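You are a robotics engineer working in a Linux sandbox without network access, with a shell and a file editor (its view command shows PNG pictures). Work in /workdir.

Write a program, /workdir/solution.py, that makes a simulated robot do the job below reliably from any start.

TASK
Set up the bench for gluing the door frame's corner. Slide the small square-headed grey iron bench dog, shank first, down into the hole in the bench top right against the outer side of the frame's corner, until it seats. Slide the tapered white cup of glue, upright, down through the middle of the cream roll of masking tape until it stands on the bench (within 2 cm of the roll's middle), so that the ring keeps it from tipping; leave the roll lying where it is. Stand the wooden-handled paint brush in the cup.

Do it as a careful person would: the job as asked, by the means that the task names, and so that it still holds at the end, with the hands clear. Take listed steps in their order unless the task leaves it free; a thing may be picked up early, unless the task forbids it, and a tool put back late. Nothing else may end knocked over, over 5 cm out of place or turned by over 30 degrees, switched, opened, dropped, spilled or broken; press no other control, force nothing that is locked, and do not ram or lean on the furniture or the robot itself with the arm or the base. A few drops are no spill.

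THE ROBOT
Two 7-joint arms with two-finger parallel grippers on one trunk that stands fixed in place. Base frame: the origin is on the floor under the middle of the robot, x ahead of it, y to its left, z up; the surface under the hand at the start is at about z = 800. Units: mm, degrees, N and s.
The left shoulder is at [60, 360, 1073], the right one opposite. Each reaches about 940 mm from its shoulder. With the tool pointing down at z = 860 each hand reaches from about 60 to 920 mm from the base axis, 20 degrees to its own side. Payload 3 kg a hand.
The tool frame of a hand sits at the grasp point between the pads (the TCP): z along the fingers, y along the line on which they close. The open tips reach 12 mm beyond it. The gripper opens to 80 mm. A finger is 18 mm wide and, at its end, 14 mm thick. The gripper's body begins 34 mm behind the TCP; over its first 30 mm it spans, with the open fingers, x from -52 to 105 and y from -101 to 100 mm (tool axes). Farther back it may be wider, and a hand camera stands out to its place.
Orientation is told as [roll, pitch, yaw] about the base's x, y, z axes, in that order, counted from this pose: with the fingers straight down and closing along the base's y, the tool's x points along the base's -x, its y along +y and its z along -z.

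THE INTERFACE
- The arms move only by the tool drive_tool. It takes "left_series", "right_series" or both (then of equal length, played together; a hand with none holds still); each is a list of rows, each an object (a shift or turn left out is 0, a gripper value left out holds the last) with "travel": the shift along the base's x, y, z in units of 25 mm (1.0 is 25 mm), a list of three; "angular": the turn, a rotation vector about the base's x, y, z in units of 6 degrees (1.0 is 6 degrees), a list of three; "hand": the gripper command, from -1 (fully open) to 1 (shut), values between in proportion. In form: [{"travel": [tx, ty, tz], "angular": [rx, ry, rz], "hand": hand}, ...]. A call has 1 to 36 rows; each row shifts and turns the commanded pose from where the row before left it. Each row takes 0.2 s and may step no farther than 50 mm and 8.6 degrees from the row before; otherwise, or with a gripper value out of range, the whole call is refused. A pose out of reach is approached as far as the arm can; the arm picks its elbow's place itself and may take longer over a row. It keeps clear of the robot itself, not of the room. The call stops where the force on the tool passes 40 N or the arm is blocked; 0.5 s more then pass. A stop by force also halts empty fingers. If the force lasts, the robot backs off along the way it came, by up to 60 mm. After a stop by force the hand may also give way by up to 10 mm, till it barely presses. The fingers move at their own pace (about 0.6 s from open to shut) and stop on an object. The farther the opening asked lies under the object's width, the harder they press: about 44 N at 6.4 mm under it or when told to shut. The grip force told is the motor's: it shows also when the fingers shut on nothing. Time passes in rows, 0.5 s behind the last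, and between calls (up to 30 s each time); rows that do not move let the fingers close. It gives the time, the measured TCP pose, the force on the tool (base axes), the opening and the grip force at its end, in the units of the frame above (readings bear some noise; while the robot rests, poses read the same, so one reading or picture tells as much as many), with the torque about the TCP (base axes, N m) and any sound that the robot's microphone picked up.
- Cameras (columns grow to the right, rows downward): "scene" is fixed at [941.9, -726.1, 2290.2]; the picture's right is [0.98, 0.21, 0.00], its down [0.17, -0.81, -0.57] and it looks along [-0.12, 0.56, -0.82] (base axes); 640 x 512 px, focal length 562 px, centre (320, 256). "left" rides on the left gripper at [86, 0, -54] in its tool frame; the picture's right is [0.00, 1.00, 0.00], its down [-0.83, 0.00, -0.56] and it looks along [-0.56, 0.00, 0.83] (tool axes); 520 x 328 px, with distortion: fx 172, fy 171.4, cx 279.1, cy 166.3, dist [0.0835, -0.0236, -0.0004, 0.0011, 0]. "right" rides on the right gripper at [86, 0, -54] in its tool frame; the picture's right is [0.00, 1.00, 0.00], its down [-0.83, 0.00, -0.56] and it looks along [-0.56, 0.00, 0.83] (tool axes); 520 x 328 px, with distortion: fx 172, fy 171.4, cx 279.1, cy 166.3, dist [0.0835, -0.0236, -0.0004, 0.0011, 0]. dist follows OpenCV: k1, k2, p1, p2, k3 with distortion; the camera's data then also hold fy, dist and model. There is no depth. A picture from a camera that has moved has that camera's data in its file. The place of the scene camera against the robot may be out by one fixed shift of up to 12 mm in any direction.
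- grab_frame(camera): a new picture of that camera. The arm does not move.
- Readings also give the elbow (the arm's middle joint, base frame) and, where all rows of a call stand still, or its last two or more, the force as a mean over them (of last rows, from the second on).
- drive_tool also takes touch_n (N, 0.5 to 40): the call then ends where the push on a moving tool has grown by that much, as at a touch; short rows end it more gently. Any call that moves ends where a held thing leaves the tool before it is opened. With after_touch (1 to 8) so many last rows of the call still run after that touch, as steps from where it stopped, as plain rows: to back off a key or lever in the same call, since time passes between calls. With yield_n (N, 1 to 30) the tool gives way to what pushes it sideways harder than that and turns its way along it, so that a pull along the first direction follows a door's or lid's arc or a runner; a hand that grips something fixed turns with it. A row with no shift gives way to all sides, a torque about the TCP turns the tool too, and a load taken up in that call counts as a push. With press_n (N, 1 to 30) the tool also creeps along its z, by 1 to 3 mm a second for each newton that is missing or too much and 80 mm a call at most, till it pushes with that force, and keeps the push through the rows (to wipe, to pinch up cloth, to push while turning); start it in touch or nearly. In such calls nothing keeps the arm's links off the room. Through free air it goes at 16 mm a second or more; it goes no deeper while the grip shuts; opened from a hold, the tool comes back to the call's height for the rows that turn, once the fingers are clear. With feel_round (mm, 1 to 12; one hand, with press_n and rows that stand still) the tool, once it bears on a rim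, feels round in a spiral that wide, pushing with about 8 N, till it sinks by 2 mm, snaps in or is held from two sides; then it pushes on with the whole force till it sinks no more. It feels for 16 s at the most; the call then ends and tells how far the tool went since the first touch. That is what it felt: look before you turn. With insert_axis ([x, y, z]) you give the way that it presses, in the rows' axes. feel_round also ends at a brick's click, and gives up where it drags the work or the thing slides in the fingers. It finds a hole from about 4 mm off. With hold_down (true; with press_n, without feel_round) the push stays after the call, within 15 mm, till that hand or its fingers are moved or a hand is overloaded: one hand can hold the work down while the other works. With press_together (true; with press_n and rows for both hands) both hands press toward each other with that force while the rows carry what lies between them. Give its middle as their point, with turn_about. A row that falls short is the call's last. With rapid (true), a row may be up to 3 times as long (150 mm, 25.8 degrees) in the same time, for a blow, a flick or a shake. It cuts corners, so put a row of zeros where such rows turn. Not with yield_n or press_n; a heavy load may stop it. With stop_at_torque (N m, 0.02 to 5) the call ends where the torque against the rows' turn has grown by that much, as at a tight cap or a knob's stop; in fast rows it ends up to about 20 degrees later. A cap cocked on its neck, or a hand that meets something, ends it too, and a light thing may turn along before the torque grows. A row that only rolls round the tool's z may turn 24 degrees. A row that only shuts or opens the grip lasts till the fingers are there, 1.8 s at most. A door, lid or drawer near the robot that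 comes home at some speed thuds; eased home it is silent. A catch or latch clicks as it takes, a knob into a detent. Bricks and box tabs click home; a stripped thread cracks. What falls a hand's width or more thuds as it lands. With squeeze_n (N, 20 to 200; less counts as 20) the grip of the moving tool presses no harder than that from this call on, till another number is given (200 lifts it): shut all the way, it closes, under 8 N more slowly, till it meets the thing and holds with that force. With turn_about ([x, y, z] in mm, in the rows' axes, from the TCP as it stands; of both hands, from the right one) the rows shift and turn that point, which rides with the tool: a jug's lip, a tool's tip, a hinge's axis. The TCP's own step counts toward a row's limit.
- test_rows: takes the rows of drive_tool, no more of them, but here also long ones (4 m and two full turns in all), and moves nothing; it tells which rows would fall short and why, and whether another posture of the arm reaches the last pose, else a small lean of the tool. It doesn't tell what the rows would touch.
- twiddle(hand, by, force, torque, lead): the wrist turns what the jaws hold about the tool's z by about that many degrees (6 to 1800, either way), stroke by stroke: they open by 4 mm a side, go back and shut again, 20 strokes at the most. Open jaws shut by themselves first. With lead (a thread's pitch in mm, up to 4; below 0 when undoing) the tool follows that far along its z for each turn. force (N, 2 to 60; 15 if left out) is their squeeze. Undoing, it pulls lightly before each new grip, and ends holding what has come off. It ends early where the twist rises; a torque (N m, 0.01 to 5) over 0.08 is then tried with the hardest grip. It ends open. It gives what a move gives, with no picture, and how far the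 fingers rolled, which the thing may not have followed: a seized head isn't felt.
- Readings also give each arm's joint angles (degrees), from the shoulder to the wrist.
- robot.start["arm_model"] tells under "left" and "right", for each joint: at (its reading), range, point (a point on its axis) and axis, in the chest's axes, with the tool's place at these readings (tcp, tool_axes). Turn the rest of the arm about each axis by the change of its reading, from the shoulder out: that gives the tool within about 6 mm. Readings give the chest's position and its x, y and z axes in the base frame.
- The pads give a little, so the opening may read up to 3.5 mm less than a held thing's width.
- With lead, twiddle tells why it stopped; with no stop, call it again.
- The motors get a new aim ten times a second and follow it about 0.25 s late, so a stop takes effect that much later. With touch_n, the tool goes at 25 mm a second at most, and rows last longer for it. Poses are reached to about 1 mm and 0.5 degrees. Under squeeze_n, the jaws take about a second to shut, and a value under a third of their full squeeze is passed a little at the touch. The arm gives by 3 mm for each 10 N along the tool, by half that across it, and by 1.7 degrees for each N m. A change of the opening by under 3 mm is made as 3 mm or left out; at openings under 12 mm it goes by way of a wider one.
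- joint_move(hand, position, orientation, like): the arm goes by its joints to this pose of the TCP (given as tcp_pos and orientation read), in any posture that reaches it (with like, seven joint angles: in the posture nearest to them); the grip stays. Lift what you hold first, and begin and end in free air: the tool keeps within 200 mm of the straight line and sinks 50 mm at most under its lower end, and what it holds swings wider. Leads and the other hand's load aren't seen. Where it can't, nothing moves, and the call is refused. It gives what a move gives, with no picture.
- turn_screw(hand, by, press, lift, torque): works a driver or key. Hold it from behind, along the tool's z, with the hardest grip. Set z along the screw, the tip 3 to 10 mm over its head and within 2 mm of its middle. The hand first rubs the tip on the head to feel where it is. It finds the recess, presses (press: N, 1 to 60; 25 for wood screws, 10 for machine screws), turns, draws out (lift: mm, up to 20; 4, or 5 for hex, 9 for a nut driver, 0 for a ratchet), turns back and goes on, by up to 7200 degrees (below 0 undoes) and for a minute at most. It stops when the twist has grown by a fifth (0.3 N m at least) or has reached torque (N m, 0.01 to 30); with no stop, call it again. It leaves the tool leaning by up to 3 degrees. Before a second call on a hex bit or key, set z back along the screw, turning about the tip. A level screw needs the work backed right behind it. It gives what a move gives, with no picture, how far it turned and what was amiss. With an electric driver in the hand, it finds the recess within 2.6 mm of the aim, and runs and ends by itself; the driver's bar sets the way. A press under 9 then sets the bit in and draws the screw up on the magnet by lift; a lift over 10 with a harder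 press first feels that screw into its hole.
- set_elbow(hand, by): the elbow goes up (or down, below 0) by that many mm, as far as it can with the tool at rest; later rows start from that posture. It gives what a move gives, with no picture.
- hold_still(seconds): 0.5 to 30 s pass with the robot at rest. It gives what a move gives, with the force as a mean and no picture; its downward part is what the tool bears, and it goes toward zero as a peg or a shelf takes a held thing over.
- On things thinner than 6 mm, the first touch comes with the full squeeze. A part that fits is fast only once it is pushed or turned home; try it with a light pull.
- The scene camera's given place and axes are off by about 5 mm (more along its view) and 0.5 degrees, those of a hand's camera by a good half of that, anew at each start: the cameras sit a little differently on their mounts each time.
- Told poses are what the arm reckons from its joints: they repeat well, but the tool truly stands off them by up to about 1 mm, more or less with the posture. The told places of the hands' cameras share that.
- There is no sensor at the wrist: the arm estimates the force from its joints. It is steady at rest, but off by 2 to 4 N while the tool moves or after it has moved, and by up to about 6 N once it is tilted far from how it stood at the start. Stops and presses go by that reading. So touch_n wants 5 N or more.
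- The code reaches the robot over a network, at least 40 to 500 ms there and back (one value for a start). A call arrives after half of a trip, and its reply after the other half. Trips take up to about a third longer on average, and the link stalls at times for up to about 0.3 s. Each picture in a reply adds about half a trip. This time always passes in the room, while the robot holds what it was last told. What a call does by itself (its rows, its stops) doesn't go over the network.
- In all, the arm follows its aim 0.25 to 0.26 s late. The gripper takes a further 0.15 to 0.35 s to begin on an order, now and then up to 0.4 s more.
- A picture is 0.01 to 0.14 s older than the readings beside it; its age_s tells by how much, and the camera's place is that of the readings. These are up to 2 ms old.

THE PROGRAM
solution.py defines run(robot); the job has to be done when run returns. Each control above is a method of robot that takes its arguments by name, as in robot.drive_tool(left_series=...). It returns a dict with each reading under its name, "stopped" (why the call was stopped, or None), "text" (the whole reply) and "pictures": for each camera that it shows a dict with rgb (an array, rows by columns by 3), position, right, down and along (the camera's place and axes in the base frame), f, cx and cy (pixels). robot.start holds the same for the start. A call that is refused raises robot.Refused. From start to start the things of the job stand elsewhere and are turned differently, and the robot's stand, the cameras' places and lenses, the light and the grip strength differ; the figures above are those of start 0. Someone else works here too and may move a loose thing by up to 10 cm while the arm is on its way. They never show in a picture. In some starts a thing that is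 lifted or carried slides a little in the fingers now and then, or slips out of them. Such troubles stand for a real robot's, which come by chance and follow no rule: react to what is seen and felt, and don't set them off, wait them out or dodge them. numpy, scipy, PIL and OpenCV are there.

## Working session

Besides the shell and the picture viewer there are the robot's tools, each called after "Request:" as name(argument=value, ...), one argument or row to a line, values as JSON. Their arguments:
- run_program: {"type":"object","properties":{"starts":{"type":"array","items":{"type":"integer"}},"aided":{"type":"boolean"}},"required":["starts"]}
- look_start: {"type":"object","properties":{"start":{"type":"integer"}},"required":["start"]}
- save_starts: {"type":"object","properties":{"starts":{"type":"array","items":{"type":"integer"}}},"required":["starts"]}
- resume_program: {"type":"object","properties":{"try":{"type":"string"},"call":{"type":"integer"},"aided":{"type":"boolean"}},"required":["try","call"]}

Start 0 reads:
time_s: 0.0
left_tcp_pos: [496.5, 201.3, 1092.9]
left_orientation: [0.0, 0.0, 0.0]
left_ft_force: [0.0, 0.0, 0.0]
left_wrist_torque: [0.0, 0.0, 0.0]
left_grip_width: 80.0
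left_grip_force: 0.1
left_joint angles: [11.4, -15.4, 8.0, 132.1, 2.4, 63.2, 18.1]
left_elbow: [53.1, 350.1, 1398.9]
right_tcp_pos: [481.6, -178.0, 1141.5]
right_orientation: [0.0, 0.0, 0.0]
right_ft_force: [0.0, 0.0, 0.0]
right_wrist_torque: [0.0, 0.0, 0.0]
right_grip_width: 80.0
right_grip_force: 0.0
right_joint angles: [13.5, -18.0, 8.8, 127.3, 2.9, 70.5, 20.9]
right_elbow: [36.8, -352.1, 1399.2]
chest position: [-0.1, 0.0, 1073.1]
chest axes: [[1.0, -0.0002, 0.0], [0.0002, 1.0, 0.0], [0.0, 0.0, 1.0]]
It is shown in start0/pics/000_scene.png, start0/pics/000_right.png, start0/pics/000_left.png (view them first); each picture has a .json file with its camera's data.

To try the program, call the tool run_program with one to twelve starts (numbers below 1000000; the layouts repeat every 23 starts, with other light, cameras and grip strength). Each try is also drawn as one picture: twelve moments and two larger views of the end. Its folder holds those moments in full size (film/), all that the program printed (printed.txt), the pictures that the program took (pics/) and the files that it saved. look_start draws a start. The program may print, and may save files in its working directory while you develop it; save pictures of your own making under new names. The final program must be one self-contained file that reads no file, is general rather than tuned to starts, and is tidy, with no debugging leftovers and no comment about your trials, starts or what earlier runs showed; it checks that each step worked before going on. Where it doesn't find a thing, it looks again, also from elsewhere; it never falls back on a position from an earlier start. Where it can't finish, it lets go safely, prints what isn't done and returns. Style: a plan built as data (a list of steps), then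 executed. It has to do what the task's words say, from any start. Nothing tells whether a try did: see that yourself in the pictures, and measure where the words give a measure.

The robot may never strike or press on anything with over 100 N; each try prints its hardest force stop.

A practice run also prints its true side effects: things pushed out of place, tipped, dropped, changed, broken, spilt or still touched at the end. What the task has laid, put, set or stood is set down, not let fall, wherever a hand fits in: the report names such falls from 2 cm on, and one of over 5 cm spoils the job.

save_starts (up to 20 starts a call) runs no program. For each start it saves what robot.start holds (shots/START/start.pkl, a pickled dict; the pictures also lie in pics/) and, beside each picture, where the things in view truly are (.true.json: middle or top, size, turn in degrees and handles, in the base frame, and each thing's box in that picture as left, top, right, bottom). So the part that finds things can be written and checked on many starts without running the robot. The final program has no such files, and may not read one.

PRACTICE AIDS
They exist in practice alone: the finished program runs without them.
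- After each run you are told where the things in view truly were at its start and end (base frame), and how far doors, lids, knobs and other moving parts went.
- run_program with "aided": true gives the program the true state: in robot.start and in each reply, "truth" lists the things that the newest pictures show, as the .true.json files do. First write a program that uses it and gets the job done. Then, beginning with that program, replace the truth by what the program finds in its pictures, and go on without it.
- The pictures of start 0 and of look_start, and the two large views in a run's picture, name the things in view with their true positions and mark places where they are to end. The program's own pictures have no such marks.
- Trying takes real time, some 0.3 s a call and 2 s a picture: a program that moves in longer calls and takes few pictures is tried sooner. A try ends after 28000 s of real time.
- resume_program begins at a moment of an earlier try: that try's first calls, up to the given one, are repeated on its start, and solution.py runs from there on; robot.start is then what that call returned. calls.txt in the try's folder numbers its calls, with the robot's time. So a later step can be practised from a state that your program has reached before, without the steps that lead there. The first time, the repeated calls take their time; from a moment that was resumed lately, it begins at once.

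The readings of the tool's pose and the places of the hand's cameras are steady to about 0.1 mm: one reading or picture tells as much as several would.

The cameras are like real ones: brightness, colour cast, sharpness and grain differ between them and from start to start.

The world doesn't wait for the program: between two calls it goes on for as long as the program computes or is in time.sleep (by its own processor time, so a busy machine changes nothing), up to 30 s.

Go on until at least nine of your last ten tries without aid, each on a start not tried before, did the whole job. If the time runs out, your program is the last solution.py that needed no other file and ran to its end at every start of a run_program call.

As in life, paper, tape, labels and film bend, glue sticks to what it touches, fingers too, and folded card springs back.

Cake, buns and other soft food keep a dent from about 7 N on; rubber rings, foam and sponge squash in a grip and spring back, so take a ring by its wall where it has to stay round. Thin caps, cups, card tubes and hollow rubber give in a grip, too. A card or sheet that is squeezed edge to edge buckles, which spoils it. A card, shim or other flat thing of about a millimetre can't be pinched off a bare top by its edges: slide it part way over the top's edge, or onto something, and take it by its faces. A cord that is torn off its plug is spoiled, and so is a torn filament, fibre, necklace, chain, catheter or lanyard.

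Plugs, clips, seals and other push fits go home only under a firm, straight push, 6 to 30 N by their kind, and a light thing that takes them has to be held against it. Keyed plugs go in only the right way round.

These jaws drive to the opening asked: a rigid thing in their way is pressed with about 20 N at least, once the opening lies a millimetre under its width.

```bash
cd /workdir; ls -laR . | head -50; cat start0/pics/*.json; python3 -c "import cv2, scipy, numpy; print(cv2.__version__, scipy.__version__, numpy.__version__)"; nproc; free -g
```

```text
.:
total 16
drwxr-xr-x  4 agent agent 4096 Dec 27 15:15 .
drwxr-xr-x 22 root  root  4096 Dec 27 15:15 ..
drwxr-xr-x  2 agent agent 4096 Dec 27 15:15 pics
drwxr-xr-x  3 agent agent 4096 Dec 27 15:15 start0

./pics:
total 8
drwxr-xr-x 2 agent agent 4096 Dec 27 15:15 .
drwxr-xr-x 4 agent agent 4096 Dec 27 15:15 ..

./start0:
total 12
drwxr-xr-x 3 agent agent 4096 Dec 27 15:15 .
drwxr-xr-x 4 agent agent 4096 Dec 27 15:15 ..
drwxr-xr-x 2 agent agent 4096 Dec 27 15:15 pics

./start0/pics:
total 1008
drwxr-xr-x 2 agent agent   4096 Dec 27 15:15 .
drwxr-xr-x 3 agent agent   4096 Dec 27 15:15 ..
-rw-r--r-- 1 agent agent    273 Jan  1  1970 000_left.json
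-rw-r--r-- 1 agent agent 233531 Jan  1  1970 000_left.png
-rw-r--r-- 1 agent agent    273 Jan  1  1970 000_right.json
-rw-r--r-- 1 agent agent 257566 Jan  1  1970 000_right.png
-rw-r--r-- 1 agent agent    193 Jan  1  1970 000_scene.json
-rw-r--r-- 1 agent agent 514324 Jan  1  1970 000_scene.png
{"position": [410.7, 200.9, 1147.2], "right": [0.0007, 1.0, 0.0001], "down": [0.8269, -0.0006, 0.5623], "along": [0.5623, -0.0003, -0.8269], "f": 172.0, "cx": 279.1, "cy": 166.3, "fy": 171.4, "dist": [0.0835, -0.0236, -0.0004, 0.0011, 0], "model": "radial", "age_s": 0.036}{"position": [395.4, -177.8, 1195.5], "right": [0.0004, 1.0, 0.0007], "down": [0.8269, -0.0008, 0.5623], "along": [0.5623, 0.0003, -0.8269], "f": 172.0, "cx": 279.1, "cy": 166.3, "fy": 171.4, "dist": [0.0835, -0.0236, -0.0004, 0.0011, 0], "model": "radial", "age_s": 0.028}{"position": [941.9, -726.1, 2290.2], "right": [0.9781, 0.208, 0.0], "down": [0.1713, -0.8054, -0.5674], "along": [-0.118, 0.555, -0.8234], "f": 561.8, "cx": 320.0, "cy": 256.0, "age_s": 0.042}4.12.0 1.16.1 2.3.5
2
               total        used        free      shared  buff/cache   available
Mem:               3           0           3           0           0           3
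Swap:              0           0           0
```

View /workdir/start0/pics/000_scene.png

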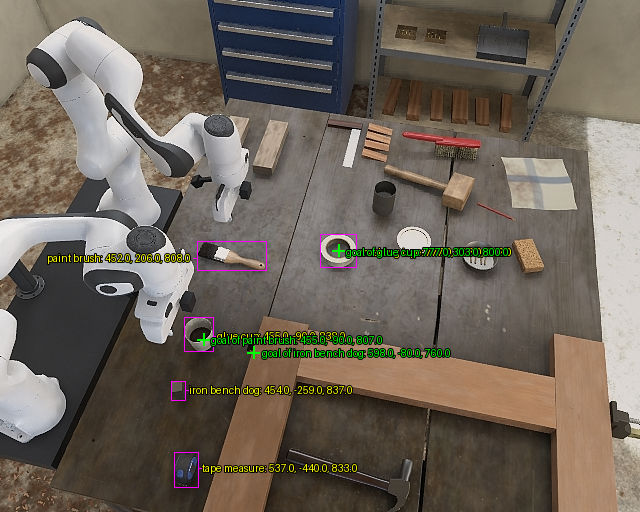

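View /workdir/start0/pics/000_right.png

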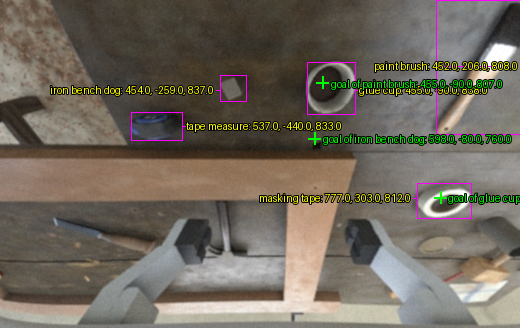

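View /workdir/start0/pics/000_left.png

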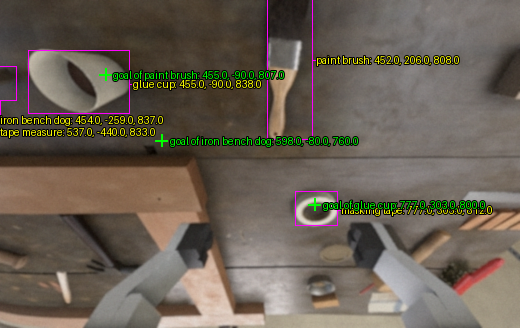

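Request:
save_starts(
  starts=[0,1,2,3,4,5,6,7,8,9,10,11],
)

```text
shots/0: start.pkl, pics/000_scene.true.json, pics/000_right.true.json, pics/000_left.true.json
shots/1: start.pkl, pics/000_scene.true.json, pics/000_right.true.json, pics/000_left.true.json
shots/2: start.pkl, pics/000_scene.true.json, pics/000_right.true.json, pics/000_left.true.json
shots/3: start.pkl, pics/000_scene.true.json, pics/000_right.true.json, pics/000_left.true.json
shots/4: start.pkl, pics/000_scene.true.json, pics/000_right.true.json, pics/000_left.true.json
shots/5: start.pkl, pics/000_scene.true.json, pics/000_right.true.json, pics/000_left.true.json
shots/6: start.pkl, pics/000_scene.true.json, pics/000_right.true.json, pics/000_left.true.json
shots/7: start.pkl, pics/000_scene.true.json, pics/000_right.true.json, pics/000_left.true.json
shots/8: start.pkl, pics/000_scene.true.json, pics/000_right.true.json, pics/000_left.true.json
shots/9: start.pkl, pics/000_scene.true.json, pics/000_right.true.json, pics/000_left.true.json
shots/10: start.pkl, pics/000_scene.true.json, pics/000_right.true.json, pics/000_left.true.json
shots/11: start.pkl, pics/000_scene.true.json, pics/000_right.true.json, pics/000_left.true.json
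```

```bash
cd /workdir; ls -la shots/0 shots/0/pics; cat shots/0/pics/000_scene.true.json; echo; python3 -c "
import pickle
s=pickle.load(open('shots/0/start.pkl','rb'))
for k,v in s.items():
    if k=='pictures':
        for c,p in v.items(): print(c,{a:(b if a!='rgb' else b.shape) for a,b in p.items()})
    else: print(k,':',v)
"
```

```text
shots/0:
total 1980
drwxr-xr-x  3 agent agent    4096 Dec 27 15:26 .
drwxr-xr-x 14 agent agent    4096 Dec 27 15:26 ..
drwxr-xr-x  2 agent agent    4096 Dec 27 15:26 pics
-rw-r--r--  1 agent agent 2011253 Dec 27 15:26 start.pkl

shots/0/pics:
total 1012
drwxr-xr-x 2 agent agent   4096 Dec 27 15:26 .
drwxr-xr-x 3 agent agent   4096 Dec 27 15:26 ..
-rw-r--r-- 1 agent agent    273 Jan  1  1970 000_left.json
-rw-r--r-- 1 agent agent 231583 Jan  1  1970 000_left.png
-rw-r--r-- 1 agent agent   1095 Jan  1  1970 000_left.true.json
-rw-r--r-- 1 agent agent    273 Jan  1  1970 000_right.json
-rw-r--r-- 1 agent agent 261257 Jan  1  1970 000_right.png
-rw-r--r-- 1 agent agent   1095 Jan  1  1970 000_right.true.json
-rw-r--r-- 1 agent agent    193 Jan  1  1970 000_scene.json
-rw-r--r-- 1 agent agent 506649 Jan  1  1970 000_scene.png
-rw-r--r-- 1 agent agent   1099 Jan  1  1970 000_scene.true.json
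{"time_s": 0.0, "things": [{"name": "iron bench dog", "centre": [454.0, -259.0, 837.0], "size": [28.0, 28.0, 75.0], "yaw": 21.0, "tilt": 0, "foot_top_z": [800.0, 875.0], "box": [171, 381, 185, 400]}, {"name": "dog hole", "top": [598.0, -80.0, 760.0], "size": [22.0, 22.0], "yaw": -90.0}, {"name": "glue cup", "centre": [455.0, -90.0, 838.0], "size": [78.0, 76.0, 75.0], "yaw": 171.0, "tilt": 0, "foot_top_z": [800.0, 875.0], "box": [184, 317, 213, 351]}, {"name": "bench end", "top": [1080.0, 550.0, 800.0], "size": [740.0, 900.0], "yaw": -90.0}, {"name": "paint brush", "centre": [452.0, 206.0, 808.0], "size": [220.0, 51.0, 17.0], "yaw": 173.0, "tilt": 0, "foot_top_z": [800.0, 817.0], "handles": [[516.0, 199.0, 808.0]], "box": [197, 241, 266, 270]}, {"name": "masking tape", "centre": [777.0, 303.0, 812.0], "size": [112.0, 112.0, 25.0], "yaw": -90.0, "tilt": 0, "foot_top_z": [800.0, 825.0], "box": [320, 234, 356, 267]}, {"name": "tape measure", "centre": [537.0, -440.0, 833.0], "size": [72.0, 32.0, 67.0], "yaw": -90.0, "tilt": 1, "foot_top_z": [800.0, 867.0], "box": [174, 452, 198, 487]}]}
stopped : None
text : time_s: 0.0
left_tcp_pos: [496.5, 201.3, 1092.9]
left_orientation: [0.0, 0.0, 0.0]
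left_ft_force: [0.0, 0.0, 0.0]
left_wrist_torque: [0.0, 0.0, 0.0]
left_grip_width: 80.0
left_grip_force: 0.1
left_joint angles: [11.4, -15.4, 8.0, 132.1, 2.4, 63.2, 18.1]
left_elbow: [53.1, 350.1, 1398.9]
right_tcp_pos: [481.6, -178.0, 1141.5]
right_orientation: [0.0, 0.0, 0.0]
right_ft_force: [0.0, 0.0, 0.0]
right_wrist_torque: [0.0, 0.0, 0.0]
right_grip_width: 80.0
right_grip_force: 0.0
right_joint angles: [13.5, -18.0, 8.8, 127.3, 2.9, 70.5, 20.9]
right_elbow: [36.8, -352.1, 1399.2]
chest position: [-0.1, 0.0, 1073.1]
chest axes: [[1.0, -0.0002, 0.0], [0.0002, 1.0, 0.0], [0.0, 0.0, 1.0]]
time_s : 0.0
left_tcp_pos : [496.5, 201.3, 1092.9]
left_orientation : [0.0, 0.0, 0.0]
left_ft_force : [0.0, 0.0, 0.0]
left_wrist_torque : [0.0, 0.0, 0.0]
left_grip_width : 80.0
left_grip_force : 0.1
left_joint angles : [11.4, -15.4, 8.0, 132.1, 2.4, 63.2, 18.1]
left_elbow : [53.1, 350.1, 1398.9]
right_tcp_pos : [481.6, -178.0, 1141.5]
right_orientation : [0.0, 0.0, 0.0]
right_ft_force : [0.0, 0.0, 0.0]
right_wrist_torque : [0.0, 0.0, 0.0]
right_grip_width : 80.0
right_grip_force : 0.0
right_joint angles : [13.5, -18.0, 8.8, 127.3, 2.9, 70.5, 20.9]
right_elbow : [36.8, -352.1, 1399.2]
chest position : [-0.1, 0.0, 1073.1]
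chest axes : [[1.0, -0.0002, 0.0], [0.0002, 1.0, 0.0], [0.0, 0.0, 1.0]]
scene {'position': array([ 941.9, -726.1, 2290.2]), 'right': array([0.9781, 0.208 , 0.    ]), 'down': array([ 0.1713, -0.8054, -0.5674]), 'along': array([-0.118 ,  0.555 , -0.8234]), 'f': 561.8, 'cx': 320.0, 'cy': 256.0, 'age_s': 0.042, 'rgb': (512, 640, 3)}
right {'position': array([ 395.4, -177.8, 1195.5]), 'right': array([4.e-04, 1.e+00, 7.e-04]), 'down': array([ 8.269e-01, -8.000e-04,  5.623e-01]), 'along': array([ 5.623e-01,  3.000e-04, -8.269e-01]), 'f': 172.0, 'cx': 279.1, 'cy': 166.3, 'fy': 171.4, 'dist': array([ 0.0835, -0.0236, -0.0004,  0.0011,  0.    ]), 'model': 'radial', 'age_s': 0.028, 'rgb': (328, 520, 3)}
left {'position': array([ 410.7,  200.9, 1147.2]), 'right': array([7.e-04, 1.e+00, 1.e-04]), 'down': array([ 8.269e-01, -6.000e-04,  5.623e-01]), 'along': array([ 5.623e-01, -3.000e-04, -8.269e-01]), 'f': 172.0, 'cx': 279.1, 'cy': 166.3, 'fy': 171.4, 'dist': array([ 0.0835, -0.0236, -0.0004,  0.0011,  0.    ]), 'model': 'radial', 'age_s': 0.036, 'rgb': (328, 520, 3)}
arm_model : {'left': {'at': [11.4, -15.41, 8.02, 132.09, 2.39, 63.18, 18.05], 'range': [[-164.0, 164.0], [-99.0, 99.0], [-164.0, 164.0], [6.0, 174.0], [-164.0, 164.0], [-33.0, 179.0], [-209.0, 119.0]], 'point': [[60.0, 360.0, 0.0], [60.0, 360.0, 0.0], [-22.3, 376.6, 304.6], [52.6, 349.7, 326.3], [412.7, 228.7, 226.8], [412.7, 228.7, 226.8], [496.4, 201.4, 119.8]], 'axis': [[0.0, 0.0, -1.0], [0.1977, 0.9803, 0.0], [0.2605, -0.0525, -0.964], [0.3276, 0.9441, 0.0371], [-0.8486, 0.2768, 0.4509], [0.3101, 0.9507, -0.0001], [-0.0003, 0.0002, 1.0]], 'slides': [False, False, False, False, False, False, False], 'tcp': [496.5, 201.4, 19.8], 'tool_axes': [[-1.0, 0.0002, -0.0003], [0.0002, 1.0, -0.0002], [0.0003, -0.0002, -1.0]]},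 'right': {'at': [13.54, -18.04, 8.8, 127.34, 2.9, 70.52, 20.94], 'range': [[-164.0, 164.0], [-99.0, 99.0], [-164.0, 164.0], [6.0, 174.0], [-164.0, 164.0], [-33.0, 179.0], [-209.0, 119.0]], 'point': [[60.0, -360.0, 0.0], [60.0, -360.0, 0.0], [-35.2, -382.9, 300.5], [37.3, -352.5, 325.7], [399.5, -209.3, 275.4], [399.5, -209.3, 275.4], [481.7, -177.8, 168.4]], 'axis': [[0.0, 0.0, 1.0], [-0.2341, 0.9722, 0.0], [-0.3011, -0.0725, 0.9508], [-0.3728, 0.9267, -0.0474], [0.8805, 0.3372, -0.3333], [-0.3575, 0.9339, 0.0002], [0.0, 0.0003, -1.0]], 'slides': [False, False, False, False, False, False, False], 'tcp': [481.7, -177.8, 68.4], 'tool_axes': [[-1.0, -0.0002, 0.0], [-0.0002, 1.0, 0.0003], [0.0, 0.0003, -1.0]]}}
```

Request:
save_starts(
  starts=[12,13,14,15,16,17,18,19,20,21,22],
)

```text
shots/12: start.pkl, pics/000_scene.true.json, pics/000_right.true.json, pics/000_left.true.json
shots/13: start.pkl, pics/000_scene.true.json, pics/000_right.true.json, pics/000_left.true.json
shots/14: start.pkl, pics/000_scene.true.json, pics/000_right.true.json, pics/000_left.true.json
shots/15: start.pkl, pics/000_scene.true.json, pics/000_right.true.json, pics/000_left.true.json
shots/16: start.pkl, pics/000_scene.true.json, pics/000_right.true.json, pics/000_left.true.json
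shots/17: start.pkl, pics/000_scene.true.json, pics/000_right.true.json, pics/000_left.true.json
shots/18: start.pkl, pics/000_scene.true.json, pics/000_right.true.json, pics/000_left.true.json
shots/19: start.pkl, pics/000_scene.true.json, pics/000_right.true.json, pics/000_left.true.json
shots/20: start.pkl, pics/000_scene.true.json, pics/000_right.true.json, pics/000_left.true.json
shots/21: start.pkl, pics/000_scene.true.json, pics/000_right.true.json, pics/000_left.true.json
shots/22: start.pkl, pics/000_scene.true.json, pics/000_right.true.json, pics/000_left.true.json
```

```bash
cd /workdir; mkdir -p dev; cat > dev/summ.py <<'E'
import json,pickle,sys
for s in range(23):
    t=json.load(open(f'shots/{s}/pics/000_scene.true.json'))['things']
    st=pickle.load(open(f'shots/{s}/start.pkl','rb'))
    print('==',s,'L',st['left_tcp_pos'],st['left_orientation'],'R',st['right_tcp_pos'],st['right_orientation'],'chest',st['chest position'],'cam',st['pictures']['scene']['position'],st['pictures']['scene']['f'])
    for o in t:
        print('   ',o['name'],o.get('centre',o.get('top')),o['size'],o['yaw'],o.get('tilt'),o.get('foot_top_z'),o.get('handles',''))
E
python3 dev/summ.py
python3 -c "
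import cv2,numpy as np
for k in range(4):
    ims=[cv2.imread(f'shots/{s}/pics/000_scene.png') for s in range(6*k,min(23,6*k+6))]
    while len(ims)<6: ims.append(ims[0]*0)
    cv2.imwrite(f'dev/m{k}.png',np.vstack([np.hstack(ims[:3]),np.hstack(ims[3:])]))
"
```

```text
== 0 L [496.5, 201.3, 1092.9] [0.0, 0.0, 0.0] R [481.6, -178.0, 1141.5] [0.0, 0.0, 0.0] chest [-0.1, 0.0, 1073.1] cam [ 941.9 -726.1 2290.2] 561.8
    iron bench dog [454.0, -259.0, 837.0] [28.0, 28.0, 75.0] 21.0 0 [800.0, 875.0] 
    dog hole [598.0, -80.0, 760.0] [22.0, 22.0] -90.0 None None 
    glue cup [455.0, -90.0, 838.0] [78.0, 76.0, 75.0] 171.0 0 [800.0, 875.0] 
    bench end [1080.0, 550.0, 800.0] [740.0, 900.0] -90.0 None None 
    paint brush [452.0, 206.0, 808.0] [220.0, 51.0, 17.0] 173.0 0 [800.0, 817.0] [[516.0, 199.0, 808.0]]
    masking tape [777.0, 303.0, 812.0] [112.0, 112.0, 25.0] -90.0 0 [800.0, 825.0] 
    tape measure [537.0, -440.0, 833.0] [72.0, 32.0, 67.0] -90.0 1 [800.0, 867.0] 
== 1 L [541.3, 211.8, 1146.7] [0.1, 0.0, -0.1] R [532.3, -247.0, 1139.4] [0.0, 0.0, 0.0] chest [0.0, -0.0, 1072.9] cam [1480.8 1292.  2075.5] 702.7
    iron bench dog [536.0, -276.0, 837.0] [28.0, 28.0, 75.0] -17.0 0 [800.0, 875.0] 
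    dog hole [598.0, -180.0, 760.0] [22.0, 22.0] -90.0 None None 
    glue cup [589.0, 156.0, 838.0] [78.0, 76.0, 75.0] 80.0 0 [800.0, 875.0] 
    bench end [1080.0, 450.0, 800.0] [740.0, 900.0] -90.0 None None 
    paint brush [373.0, -4.0, 808.0] [220.0, 51.0, 17.0] 135.0 0 [800.0, 817.0] [[419.0, -50.0, 808.0]]
    tape measure [537.0, -540.0, 833.0] [72.0, 32.0, 67.0] -90.0 1 [800.0, 867.0] 
== 2 L [522.8, 441.9, 1182.5] [0.0, 0.0, 0.0] R [595.2, -163.3, 1121.1] [0.0, 0.0, 0.0] chest [-0.1, -0.0, 1073.1] cam [1518.4 -481.1 1795.3] 510.0
    iron bench dog [502.0, -207.0, 837.0] [28.0, 28.0, 75.0] -65.0 0 [800.0, 875.0] 
    dog hole [598.0, -80.0, 760.0] [22.0, 22.0] -90.0 None None 
    glue cup [496.0, 149.0, 838.0] [78.0, 76.0, 75.0] -40.0 0 [800.0, 875.0] 
    bench end [1080.0, 550.0, 800.0] [740.0, 900.0] -90.0 None None 
    paint brush [544.0, 465.0, 808.0] [220.0, 51.0, 17.0] 34.0 0 [800.0, 817.0] [[491.0, 429.0, 808.0]]
    tape measure [537.0, -440.0, 833.0] [72.0, 32.0, 67.0] -90.0 1 [800.0, 867.0] 
    masking tape [690.0, 305.0, 812.0] [112.0, 112.0, 25.0] -90.0 0 [800.0, 825.0] 
== 3 L [420.7, 322.2, 1123.8] [-0.1, 0.0, 0.0] R [654.8, -112.6, 1146.2] [0.0, 0.0, 0.0] chest [-0.1, 0.0, 1072.9] cam [1543.1 -537.6 1882.1] 489.0
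    iron bench dog [462.0, -401.0, 837.0] [28.0, 28.0, 75.0] 8.0 0 [800.0, 875.0] 
    dog hole [598.0, -80.0, 760.0] [22.0, 22.0] -90.0 None None 
    glue cup [403.0, 257.0, 838.0] [78.0, 76.0, 75.0] -177.0 0 [800.0, 875.0] 
    bench end [1080.0, 550.0, 800.0] [740.0, 900.0] -90.0 None None 
    paint brush [272.0, 397.0, 808.0] [220.0, 51.0, 17.0] 107.0 0 [800.0, 817.0] [[290.0, 335.0, 808.0]]
== 4 L [498.6, 166.8, 1191.0] [0.0, 0.0, 0.0] R [637.9, -275.8, 1132.7] [0.1, -0.1, -0.1] chest [0.1, 0.0, 1073.0] cam [1578.6 -251.2 1880.5] 436.1
    iron bench dog [581.0, -384.0, 837.0] [28.0, 28.0, 75.0] 48.0 0 [800.0, 875.0] 
    dog hole [598.0, -130.0, 760.0] [22.0, 22.0] -90.0 None None 
    glue cup [503.0, -155.0, 838.0] [78.0, 76.0, 75.0] -85.0 0 [800.0, 875.0] 
    bench end [1080.0, 500.0, 800.0] [740.0, 900.0] -90.0 None None 
    paint brush [311.0, 230.0, 808.0] [220.0, 51.0, 17.0] -151.0 0 [800.0, 817.0] [[367.0, 261.0, 808.0]]
    tape measure [537.0, -490.0, 833.0] [72.0, 32.0, 67.0] -90.0 1 [800.0, 867.0] 
    masking tape [661.0, 336.0, 812.0] [112.0, 112.0, 25.0] -90.0 0 [800.0, 825.0] 
== 5 L [506.3, 201.1, 1091.1] [0.0, 0.0, -0.1] R [623.7, -212.0, 1119.8] [0.0, 0.0, 0.0] chest [-0.2, -0.0, 1073.1] cam [1150.5 1272.5 1792.2] 546.5
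    iron bench dog [462.0, -296.0, 837.0] [28.0, 28.0, 75.0] -126.0 0 [800.0, 875.0] 
    dog hole [598.0, -130.0, 760.0] [22.0, 22.0] -90.0 None None 
    glue cup [450.0, -89.0, 838.0] [78.0, 76.0, 75.0] -15.0 0 [800.0, 875.0] 
    bench end [1080.0, 500.0, 800.0] [740.0, 900.0] -90.0 None None 
    paint brush [462.0, 348.0, 808.0] [220.0, 51.0, 17.0] 137.0 0 [800.0, 817.0] [[509.0, 304.0, 808.0]]
    masking tape [662.0, 223.0, 812.0] [112.0, 112.0, 25.0] -90.0 0 [800.0, 825.0] 
    tape measure [537.0, -490.0, 833.0] [72.0, 32.0, 67.0] -90.0 1 [800.0, 867.0] 
== 6 L [465.3, 313.0, 1180.0] [0.0, 0.0, 0.0] R [675.0, -142.5, 1160.2] [0.0, 0.0, -0.1] chest [-0.1, -0.1, 1073.0] cam [1411.7 -167.  1958.6] 373.5
    iron bench dog [616.0, -268.0, 837.0] [28.0, 28.0, 75.0] -56.0 0 [800.0, 875.0] 
    dog hole [648.0, -30.0, 760.0] [22.0, 22.0] -90.0 None None 
    glue cup [332.0, 148.0, 838.0] [78.0, 76.0, 75.0] 161.0 0 [800.0, 875.0] 
    bench end [1130.0, 600.0, 800.0] [740.0, 900.0] -90.0 None None 
    paint brush [544.0, 430.0, 808.0] [220.0, 51.0, 17.0] 109.0 0 [800.0, 817.0] [[565.0, 369.0, 808.0]]
    tape measure [587.0, -390.0, 833.0] [72.0, 32.0, 67.0] -90.0 1 [800.0, 867.0] 
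== 7 L [529.2, 117.9, 1170.5] [0.0, 0.0, 0.0] R [596.1, -365.8, 1186.5] [0.0, 0.1, -0.1] chest [-0.0, 0.1, 1073.2] cam [ 764.7 -628.7 1910.7] 485.0
    iron bench dog [595.0, -357.0, 837.0] [28.0, 28.0, 75.0] 180.0 0 [800.0, 875.0] 
    dog hole [648.0, -230.0, 760.0] [22.0, 22.0] -90.0 None None 
    glue cup [724.0, -19.0, 838.0] [78.0, 76.0, 75.0] -21.0 0 [800.0, 875.0] 
    bench end [1130.0, 400.0, 800.0] [740.0, 900.0] -90.0 None None 
    paint brush [584.0, 92.0, 808.0] [220.0, 51.0, 17.0] 118.0 0 [800.0, 817.0] [[614.0, 35.0, 808.0]]
    tape measure [587.0, -590.0, 833.0] [72.0, 32.0, 67.0] -90.0 1 [800.0, 867.0] 
    masking tape [756.0, 193.0, 812.0] [112.0, 112.0, 25.0] -90.0 0 [800.0, 825.0] 
== 8 L [501.7, 136.1, 1170.7] [-0.1, -0.1, -0.2] R [594.5, -361.2, 1130.0] [0.0, -0.1, 0.0] chest [0.0, 0.1, 1072.9] cam [1789.1  705.3 1780. ] 501.0
    iron bench dog [523.0, -331.0, 837.0] [28.0, 28.0, 75.0] -92.0 0 [800.0, 875.0] 
    dog hole [598.0, -130.0, 760.0] [22.0, 22.0] -90.0 None None 
    glue cup [503.0, -119.0, 838.0] [78.0, 76.0, 75.0] 127.0 0 [800.0, 875.0] 
    bench end [1080.0, 500.0, 800.0] [740.0, 900.0] -90.0 None None 
    paint brush [478.0, 99.0, 808.0] [220.0, 51.0, 17.0] 131.0 0 [800.0, 817.0] [[521.0, 51.0, 808.0]]
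    tape measure [537.0, -490.0, 833.0] [72.0, 32.0, 67.0] -90.0 1 [800.0, 867.0] 
== 9 L [572.1, 402.3, 1195.8] [-0.1, -0.1, 0.1] R [407.8, -39.8, 1093.9] [0.0, 0.0, 0.0] chest [0.1, -0.1, 1073.1] cam [ 642.2 -689.8 1610.2] 440.4
    iron bench dog [546.0, -104.0, 837.0] [28.0, 28.0, 75.0] -49.0 0 [800.0, 875.0] 
    dog hole [648.0, -30.0, 760.0] [22.0, 22.0] -90.0 None None 
    glue cup [717.0, 348.0, 838.0] [78.0, 76.0, 75.0] 46.0 0 [800.0, 875.0] 
    bench end [1130.0, 600.0, 800.0] [740.0, 900.0] -90.0 None None 
    paint brush [583.0, 146.0, 808.0] [220.0, 51.0, 17.0] -76.0 0 [800.0, 817.0] [[568.0, 209.0, 808.0]]
== 10 L [404.0, 499.8, 1127.0] [0.0, 0.0, 0.0] R [517.9, 36.4, 1140.1] [-0.1, 0.0, 0.1] chest [-0.0, 0.1, 1073.3] cam [ 799.8 -345.8 1891.1] 479.1
    iron bench dog [580.0, 14.0, 837.0] [28.0, 28.0, 75.0] 87.0 0 [800.0, 875.0] 
    dog hole [598.0, 120.0, 760.0] [22.0, 22.0] -90.0 None None 
    glue cup [480.0, 347.0, 838.0] [78.0, 76.0, 75.0] 102.0 0 [800.0, 875.0] 
    bench end [1080.0, 750.0, 800.0] [740.0, 900.0] -90.0 None None 
    paint brush [513.0, 513.0, 808.0] [220.0, 51.0, 17.0] 145.0 0 [800.0, 817.0] [[566.0, 476.0, 808.0]]
    tape measure [537.0, -240.0, 833.0] [72.0, 32.0, 67.0] -90.0 1 [800.0, 867.0] 
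== 11 L [503.7, 281.7, 1187.3] [0.0, 0.0, -0.1] R [558.3, -210.7, 1175.5] [0.0, 0.0, -0.1] chest [-0.1, -0.0, 1072.9] cam [1809.5  547.3 1645.9] 418.8
    iron bench dog [568.0, -264.0, 837.0] [28.0, 28.0, 75.0] -64.0 0 [800.0, 875.0] 
    dog hole [598.0, -80.0, 760.0] [22.0, 22.0] -90.0 None None 
    glue cup [337.0, 77.0, 838.0] [78.0, 76.0, 75.0] -159.0 0 [800.0, 875.0] 
    bench end [1080.0, 550.0, 800.0] [740.0, 900.0] -90.0 None None 
    paint brush [513.0, 287.0, 808.0] [220.0, 51.0, 17.0] 146.0 0 [800.0, 817.0] [[567.0, 251.0, 808.0]]
    tape measure [537.0, -440.0, 833.0] [72.0, 32.0, 67.0] -90.0 1 [800.0, 867.0] 
== 12 L [598.3, 225.6, 1137.9] [0.1, 0.0, -0.3] R [593.3, -222.5, 1161.0] [0.0, 0.0, -0.1] chest [-0.1, -0.1, 1073.1] cam [1853.9 -108.  1739. ] 442.1
    iron bench dog [504.0, -441.0, 837.0] [28.0, 28.0, 75.0] 140.0 0 [800.0, 875.0] 
    dog hole [598.0, -180.0, 760.0] [22.0, 22.0] -90.0 None None 
    glue cup [416.0, -33.0, 838.0] [78.0, 76.0, 75.0] -162.0 0 [800.0, 875.0] 
    bench end [1080.0, 450.0, 800.0] [740.0, 900.0] -90.0 None None 
    paint brush [418.0, 150.0, 808.0] [220.0, 51.0, 17.0] 64.0 0 [800.0, 817.0] [[390.0, 92.0, 808.0]]
    masking tape [759.0, 388.0, 812.0] [112.0, 112.0, 25.0] -90.0 0 [800.0, 825.0] 
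== 13 L [455.7, 358.4, 1152.3] [0.1, 0.0, 0.0] R [523.4, -99.4, 1113.9] [0.0, -0.1, 0.1] chest [0.0, 0.0, 1072.9] cam [1630.3  225.2 1911.5] 366.8
    iron bench dog [556.0, -254.0, 837.0] [28.0, 28.0, 75.0] -153.0 0 [800.0, 875.0] 
    dog hole [598.0, -80.0, 760.0] [22.0, 22.0] -90.0 None None 
    glue cup [345.0, 158.0, 838.0] [78.0, 76.0, 75.0] -92.0 0 [800.0, 875.0] 
    bench end [1080.0, 550.0, 800.0] [740.0, 900.0] -90.0 None None 
    paint brush [343.0, 407.0, 808.0] [220.0, 51.0, 17.0] 124.0 0 [800.0, 817.0] [[380.0, 354.0, 808.0]]
    masking tape [641.0, 475.0, 812.0] [112.0, 112.0, 25.0] -90.0 0 [800.0, 825.0] 
    tape measure [537.0, -440.0, 833.0] [72.0, 32.0, 67.0] -90.0 1 [800.0, 867.0] 
== 14 L [448.4, 283.9, 1101.3] [0.0, -0.1, 0.1] R [668.8, -155.8, 1111.4] [0.0, 0.0, 0.0] chest [-0.0, -0.1, 1072.9] cam [1786.9  -47.1 1916.4] 441.0
    iron bench dog [533.0, -229.0, 837.0] [28.0, 28.0, 75.0] -54.0 0 [800.0, 875.0] 
    dog hole [648.0, -30.0, 760.0] [22.0, 22.0] -90.0 None None 
    glue cup [505.0, 170.0, 838.0] [78.0, 76.0, 75.0] 73.0 0 [800.0, 875.0] 
    bench end [1130.0, 600.0, 800.0] [740.0, 900.0] -90.0 None None 
    paint brush [483.0, 417.0, 808.0] [220.0, 51.0, 17.0] 29.0 0 [800.0, 817.0] [[427.0, 386.0, 808.0]]
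    tape measure [587.0, -390.0, 833.0] [72.0, 32.0, 67.0] -90.0 1 [800.0, 867.0] 
== 15 L [445.6, 294.4, 1111.0] [0.0, 0.0, 0.1] R [596.6, -181.7, 1191.2] [0.1, 0.0, -0.1] chest [-0.1, 0.1, 1073.1] cam [1919.6  325.1 1653.6] 420.8
    iron bench dog [535.0, -256.0, 837.0] [28.0, 28.0, 75.0] 30.0 0 [800.0, 875.0] 
    dog hole [648.0, -130.0, 760.0] [22.0, 22.0] -90.0 None None 
    glue cup [387.0, 96.0, 838.0] [78.0, 76.0, 75.0] 97.0 0 [800.0, 875.0] 
    bench end [1130.0, 500.0, 800.0] [740.0, 900.0] -90.0 None None 
    paint brush [606.0, 337.0, 808.0] [220.0, 51.0, 17.0] -82.0 0 [800.0, 817.0] [[597.0, 401.0, 808.0]]
== 16 L [454.9, 357.3, 1113.1] [0.0, 0.1, -0.1] R [511.9, -54.3, 1195.8] [0.0, 0.0, 0.0] chest [-0.2, -0.1, 1073.2] cam [ 770.6 -631.1 1907.4] 440.8
    iron bench dog [469.0, -231.0, 837.0] [28.0, 28.0, 75.0] -45.0 0 [800.0, 875.0] 
    dog hole [598.0, -80.0, 760.0] [22.0, 22.0] -90.0 None None 
    glue cup [550.0, 154.0, 838.0] [78.0, 76.0, 75.0] -68.0 0 [800.0, 875.0] 
    bench end [1080.0, 550.0, 800.0] [740.0, 900.0] -90.0 None None 
    paint brush [480.0, 447.0, 808.0] [220.0, 51.0, 17.0] 116.0 0 [800.0, 817.0] [[508.0, 389.0, 808.0]]
    masking tape [693.0, 303.0, 812.0] [112.0, 112.0, 25.0] -90.0 0 [800.0, 825.0] 
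== 17 L [527.2, 330.4, 1154.4] [0.0, 0.0, 0.0] R [621.6, -196.8, 1090.7] [0.0, 0.0, 0.0] chest [-0.1, 0.0, 1073.0] cam [1112.5 1286.7 1809. ] 537.9
    iron bench dog [526.0, -299.0, 837.0] [28.0, 28.0, 75.0] 176.0 0 [800.0, 875.0] 
    dog hole [648.0, -130.0, 760.0] [22.0, 22.0] -90.0 None None 
    glue cup [573.0, 83.0, 838.0] [78.0, 76.0, 75.0] 128.0 0 [800.0, 875.0] 
    bench end [1130.0, 500.0, 800.0] [740.0, 900.0] -90.0 None None 
    paint brush [611.0, 279.0, 808.0] [220.0, 51.0, 17.0] 85.0 0 [800.0, 817.0] [[606.0, 215.0, 808.0]]
    tape measure [587.0, -490.0, 833.0] [72.0, 32.0, 67.0] -90.0 1 [800.0, 867.0] 
    masking tape [728.0, 313.0, 812.0] [112.0, 112.0, 25.0] -90.0 0 [800.0, 825.0] 
== 18 L [442.0, 265.6, 1129.3] [-0.1, 0.1, 0.0] R [534.9, -142.8, 1087.4] [0.0, 0.0, 0.0] chest [-0.2, -0.0, 1073.2] cam [1693.7  575.1 2046.1] 453.1
    iron bench dog [473.0, -425.0, 837.0] [28.0, 28.0, 75.0] -173.0 0 [800.0, 875.0] 
    dog hole [598.0, -80.0, 760.0] [22.0, 22.0] -90.0 None None 
    glue cup [479.0, 77.0, 838.0] [78.0, 76.0, 75.0] 21.0 0 [800.0, 875.0] 
    bench end [1080.0, 550.0, 800.0] [740.0, 900.0] -90.0 None None 
    paint brush [679.0, 309.0, 808.0] [220.0, 51.0, 17.0] 66.0 0 [800.0, 817.0] [[653.0, 250.0, 808.0]]
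    tape measure [537.0, -440.0, 833.0] [72.0, 32.0, 67.0] -90.0 1 [800.0, 867.0] 
== 19 L [608.2, 247.0, 1192.4] [0.0, 0.0, 0.0] R [569.2, -248.4, 1177.1] [0.0, 0.0, 0.0] chest [0.2, -0.1, 1072.9] cam [2141.9  586.2 1948.7] 591.6
    iron bench dog [550.0, -182.0, 837.0] [28.0, 28.0, 75.0] 177.0 0 [800.0, 875.0] 
    dog hole [598.0, -80.0, 760.0] [22.0, 22.0] -90.0 None None 
    glue cup [445.0, -107.0, 838.0] [78.0, 76.0, 75.0] 21.0 0 [800.0, 875.0] 
    bench end [1080.0, 550.0, 800.0] [740.0, 900.0] -90.0 None None 
    paint brush [583.0, 465.0, 808.0] [220.0, 51.0, 17.0] 79.0 0 [800.0, 817.0] [[570.0, 402.0, 808.0]]
    masking tape [670.0, 224.0, 812.0] [112.0, 112.0, 25.0] -90.0 0 [800.0, 825.0] 
    tape measure [537.0, -440.0, 833.0] [72.0, 32.0, 67.0] -90.0 1 [800.0, 867.0] 
== 20 L [472.0, 278.0, 1101.3] [-0.1, 0.1, 0.0] R [516.7, -77.2, 1136.2] [0.0, -0.1, 0.0] chest [-0.2, -0.1, 1072.9] cam [ 1.8122e+03 -1.0000e+00  1.8853e+03] 434.3
    iron bench dog [491.0, -450.0, 837.0] [28.0, 28.0, 75.0] -99.0 0 [800.0, 875.0] 
    dog hole [598.0, -80.0, 760.0] [22.0, 22.0] -90.0 None None 
    glue cup [369.0, 165.0, 838.0] [78.0, 76.0, 75.0] 86.0 0 [800.0, 875.0] 
    bench end [1080.0, 550.0, 800.0] [740.0, 900.0] -90.0 None None 
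    paint brush [522.0, 442.0, 808.0] [220.0, 51.0, 17.0] -29.0 0 [800.0, 817.0] [[466.0, 473.0, 808.0]]
    masking tape [745.0, 277.0, 812.0] [112.0, 112.0, 25.0] -90.0 0 [800.0, 825.0] 
== 21 L [425.7, 327.6, 1160.9] [0.0, 0.0, 0.0] R [537.9, -100.5, 1147.6] [0.0, 0.0, 0.0] chest [0.1, 0.0, 1073.1] cam [ 807.4 -503.5 1973. ] 435.4
    iron bench dog [463.0, -179.0, 837.0] [28.0, 28.0, 75.0] -3.0 0 [800.0, 875.0] 
    dog hole [598.0, -80.0, 760.0] [22.0, 22.0] -90.0 None None 
    glue cup [413.0, 278.0, 838.0] [78.0, 76.0, 75.0] 66.0 0 [800.0, 875.0] 
    bench end [1080.0, 550.0, 800.0] [740.0, 900.0] -90.0 None None 
    paint brush [509.0, 450.0, 808.0] [220.0, 51.0, 17.0] -120.0 0 [800.0, 817.0] [[541.0, 506.0, 808.0]]
== 22 L [571.4, 313.2, 1190.5] [0.0, 0.0, 0.0] R [588.2, -270.6, 1101.6] [-0.1, 0.1, 0.1] chest [-0.0, 0.1, 1072.8] cam [1654.1  639.5 1848.1] 511.6
    iron bench dog [567.0, -391.0, 837.0] [28.0, 28.0, 75.0] 83.0 0 [800.0, 875.0] 
    dog hole [598.0, -180.0, 760.0] [22.0, 22.0] -90.0 None None 
    glue cup [723.0, 125.0, 838.0] [78.0, 76.0, 75.0] 121.0 0 [800.0, 875.0] 
    bench end [1080.0, 450.0, 800.0] [740.0, 900.0] -90.0 None None 
    paint brush [281.0, 110.0, 808.0] [220.0, 51.0, 17.0] -55.0 0 [800.0, 817.0] [[244.0, 163.0, 808.0]]
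    tape measure [537.0, -540.0, 833.0] [72.0, 32.0, 67.0] -90.0 1 [800.0, 867.0] 
    masking tape [677.0, 393.0, 812.0] [112.0, 112.0, 25.0] -90.0 0 [800.0, 825.0] 
```

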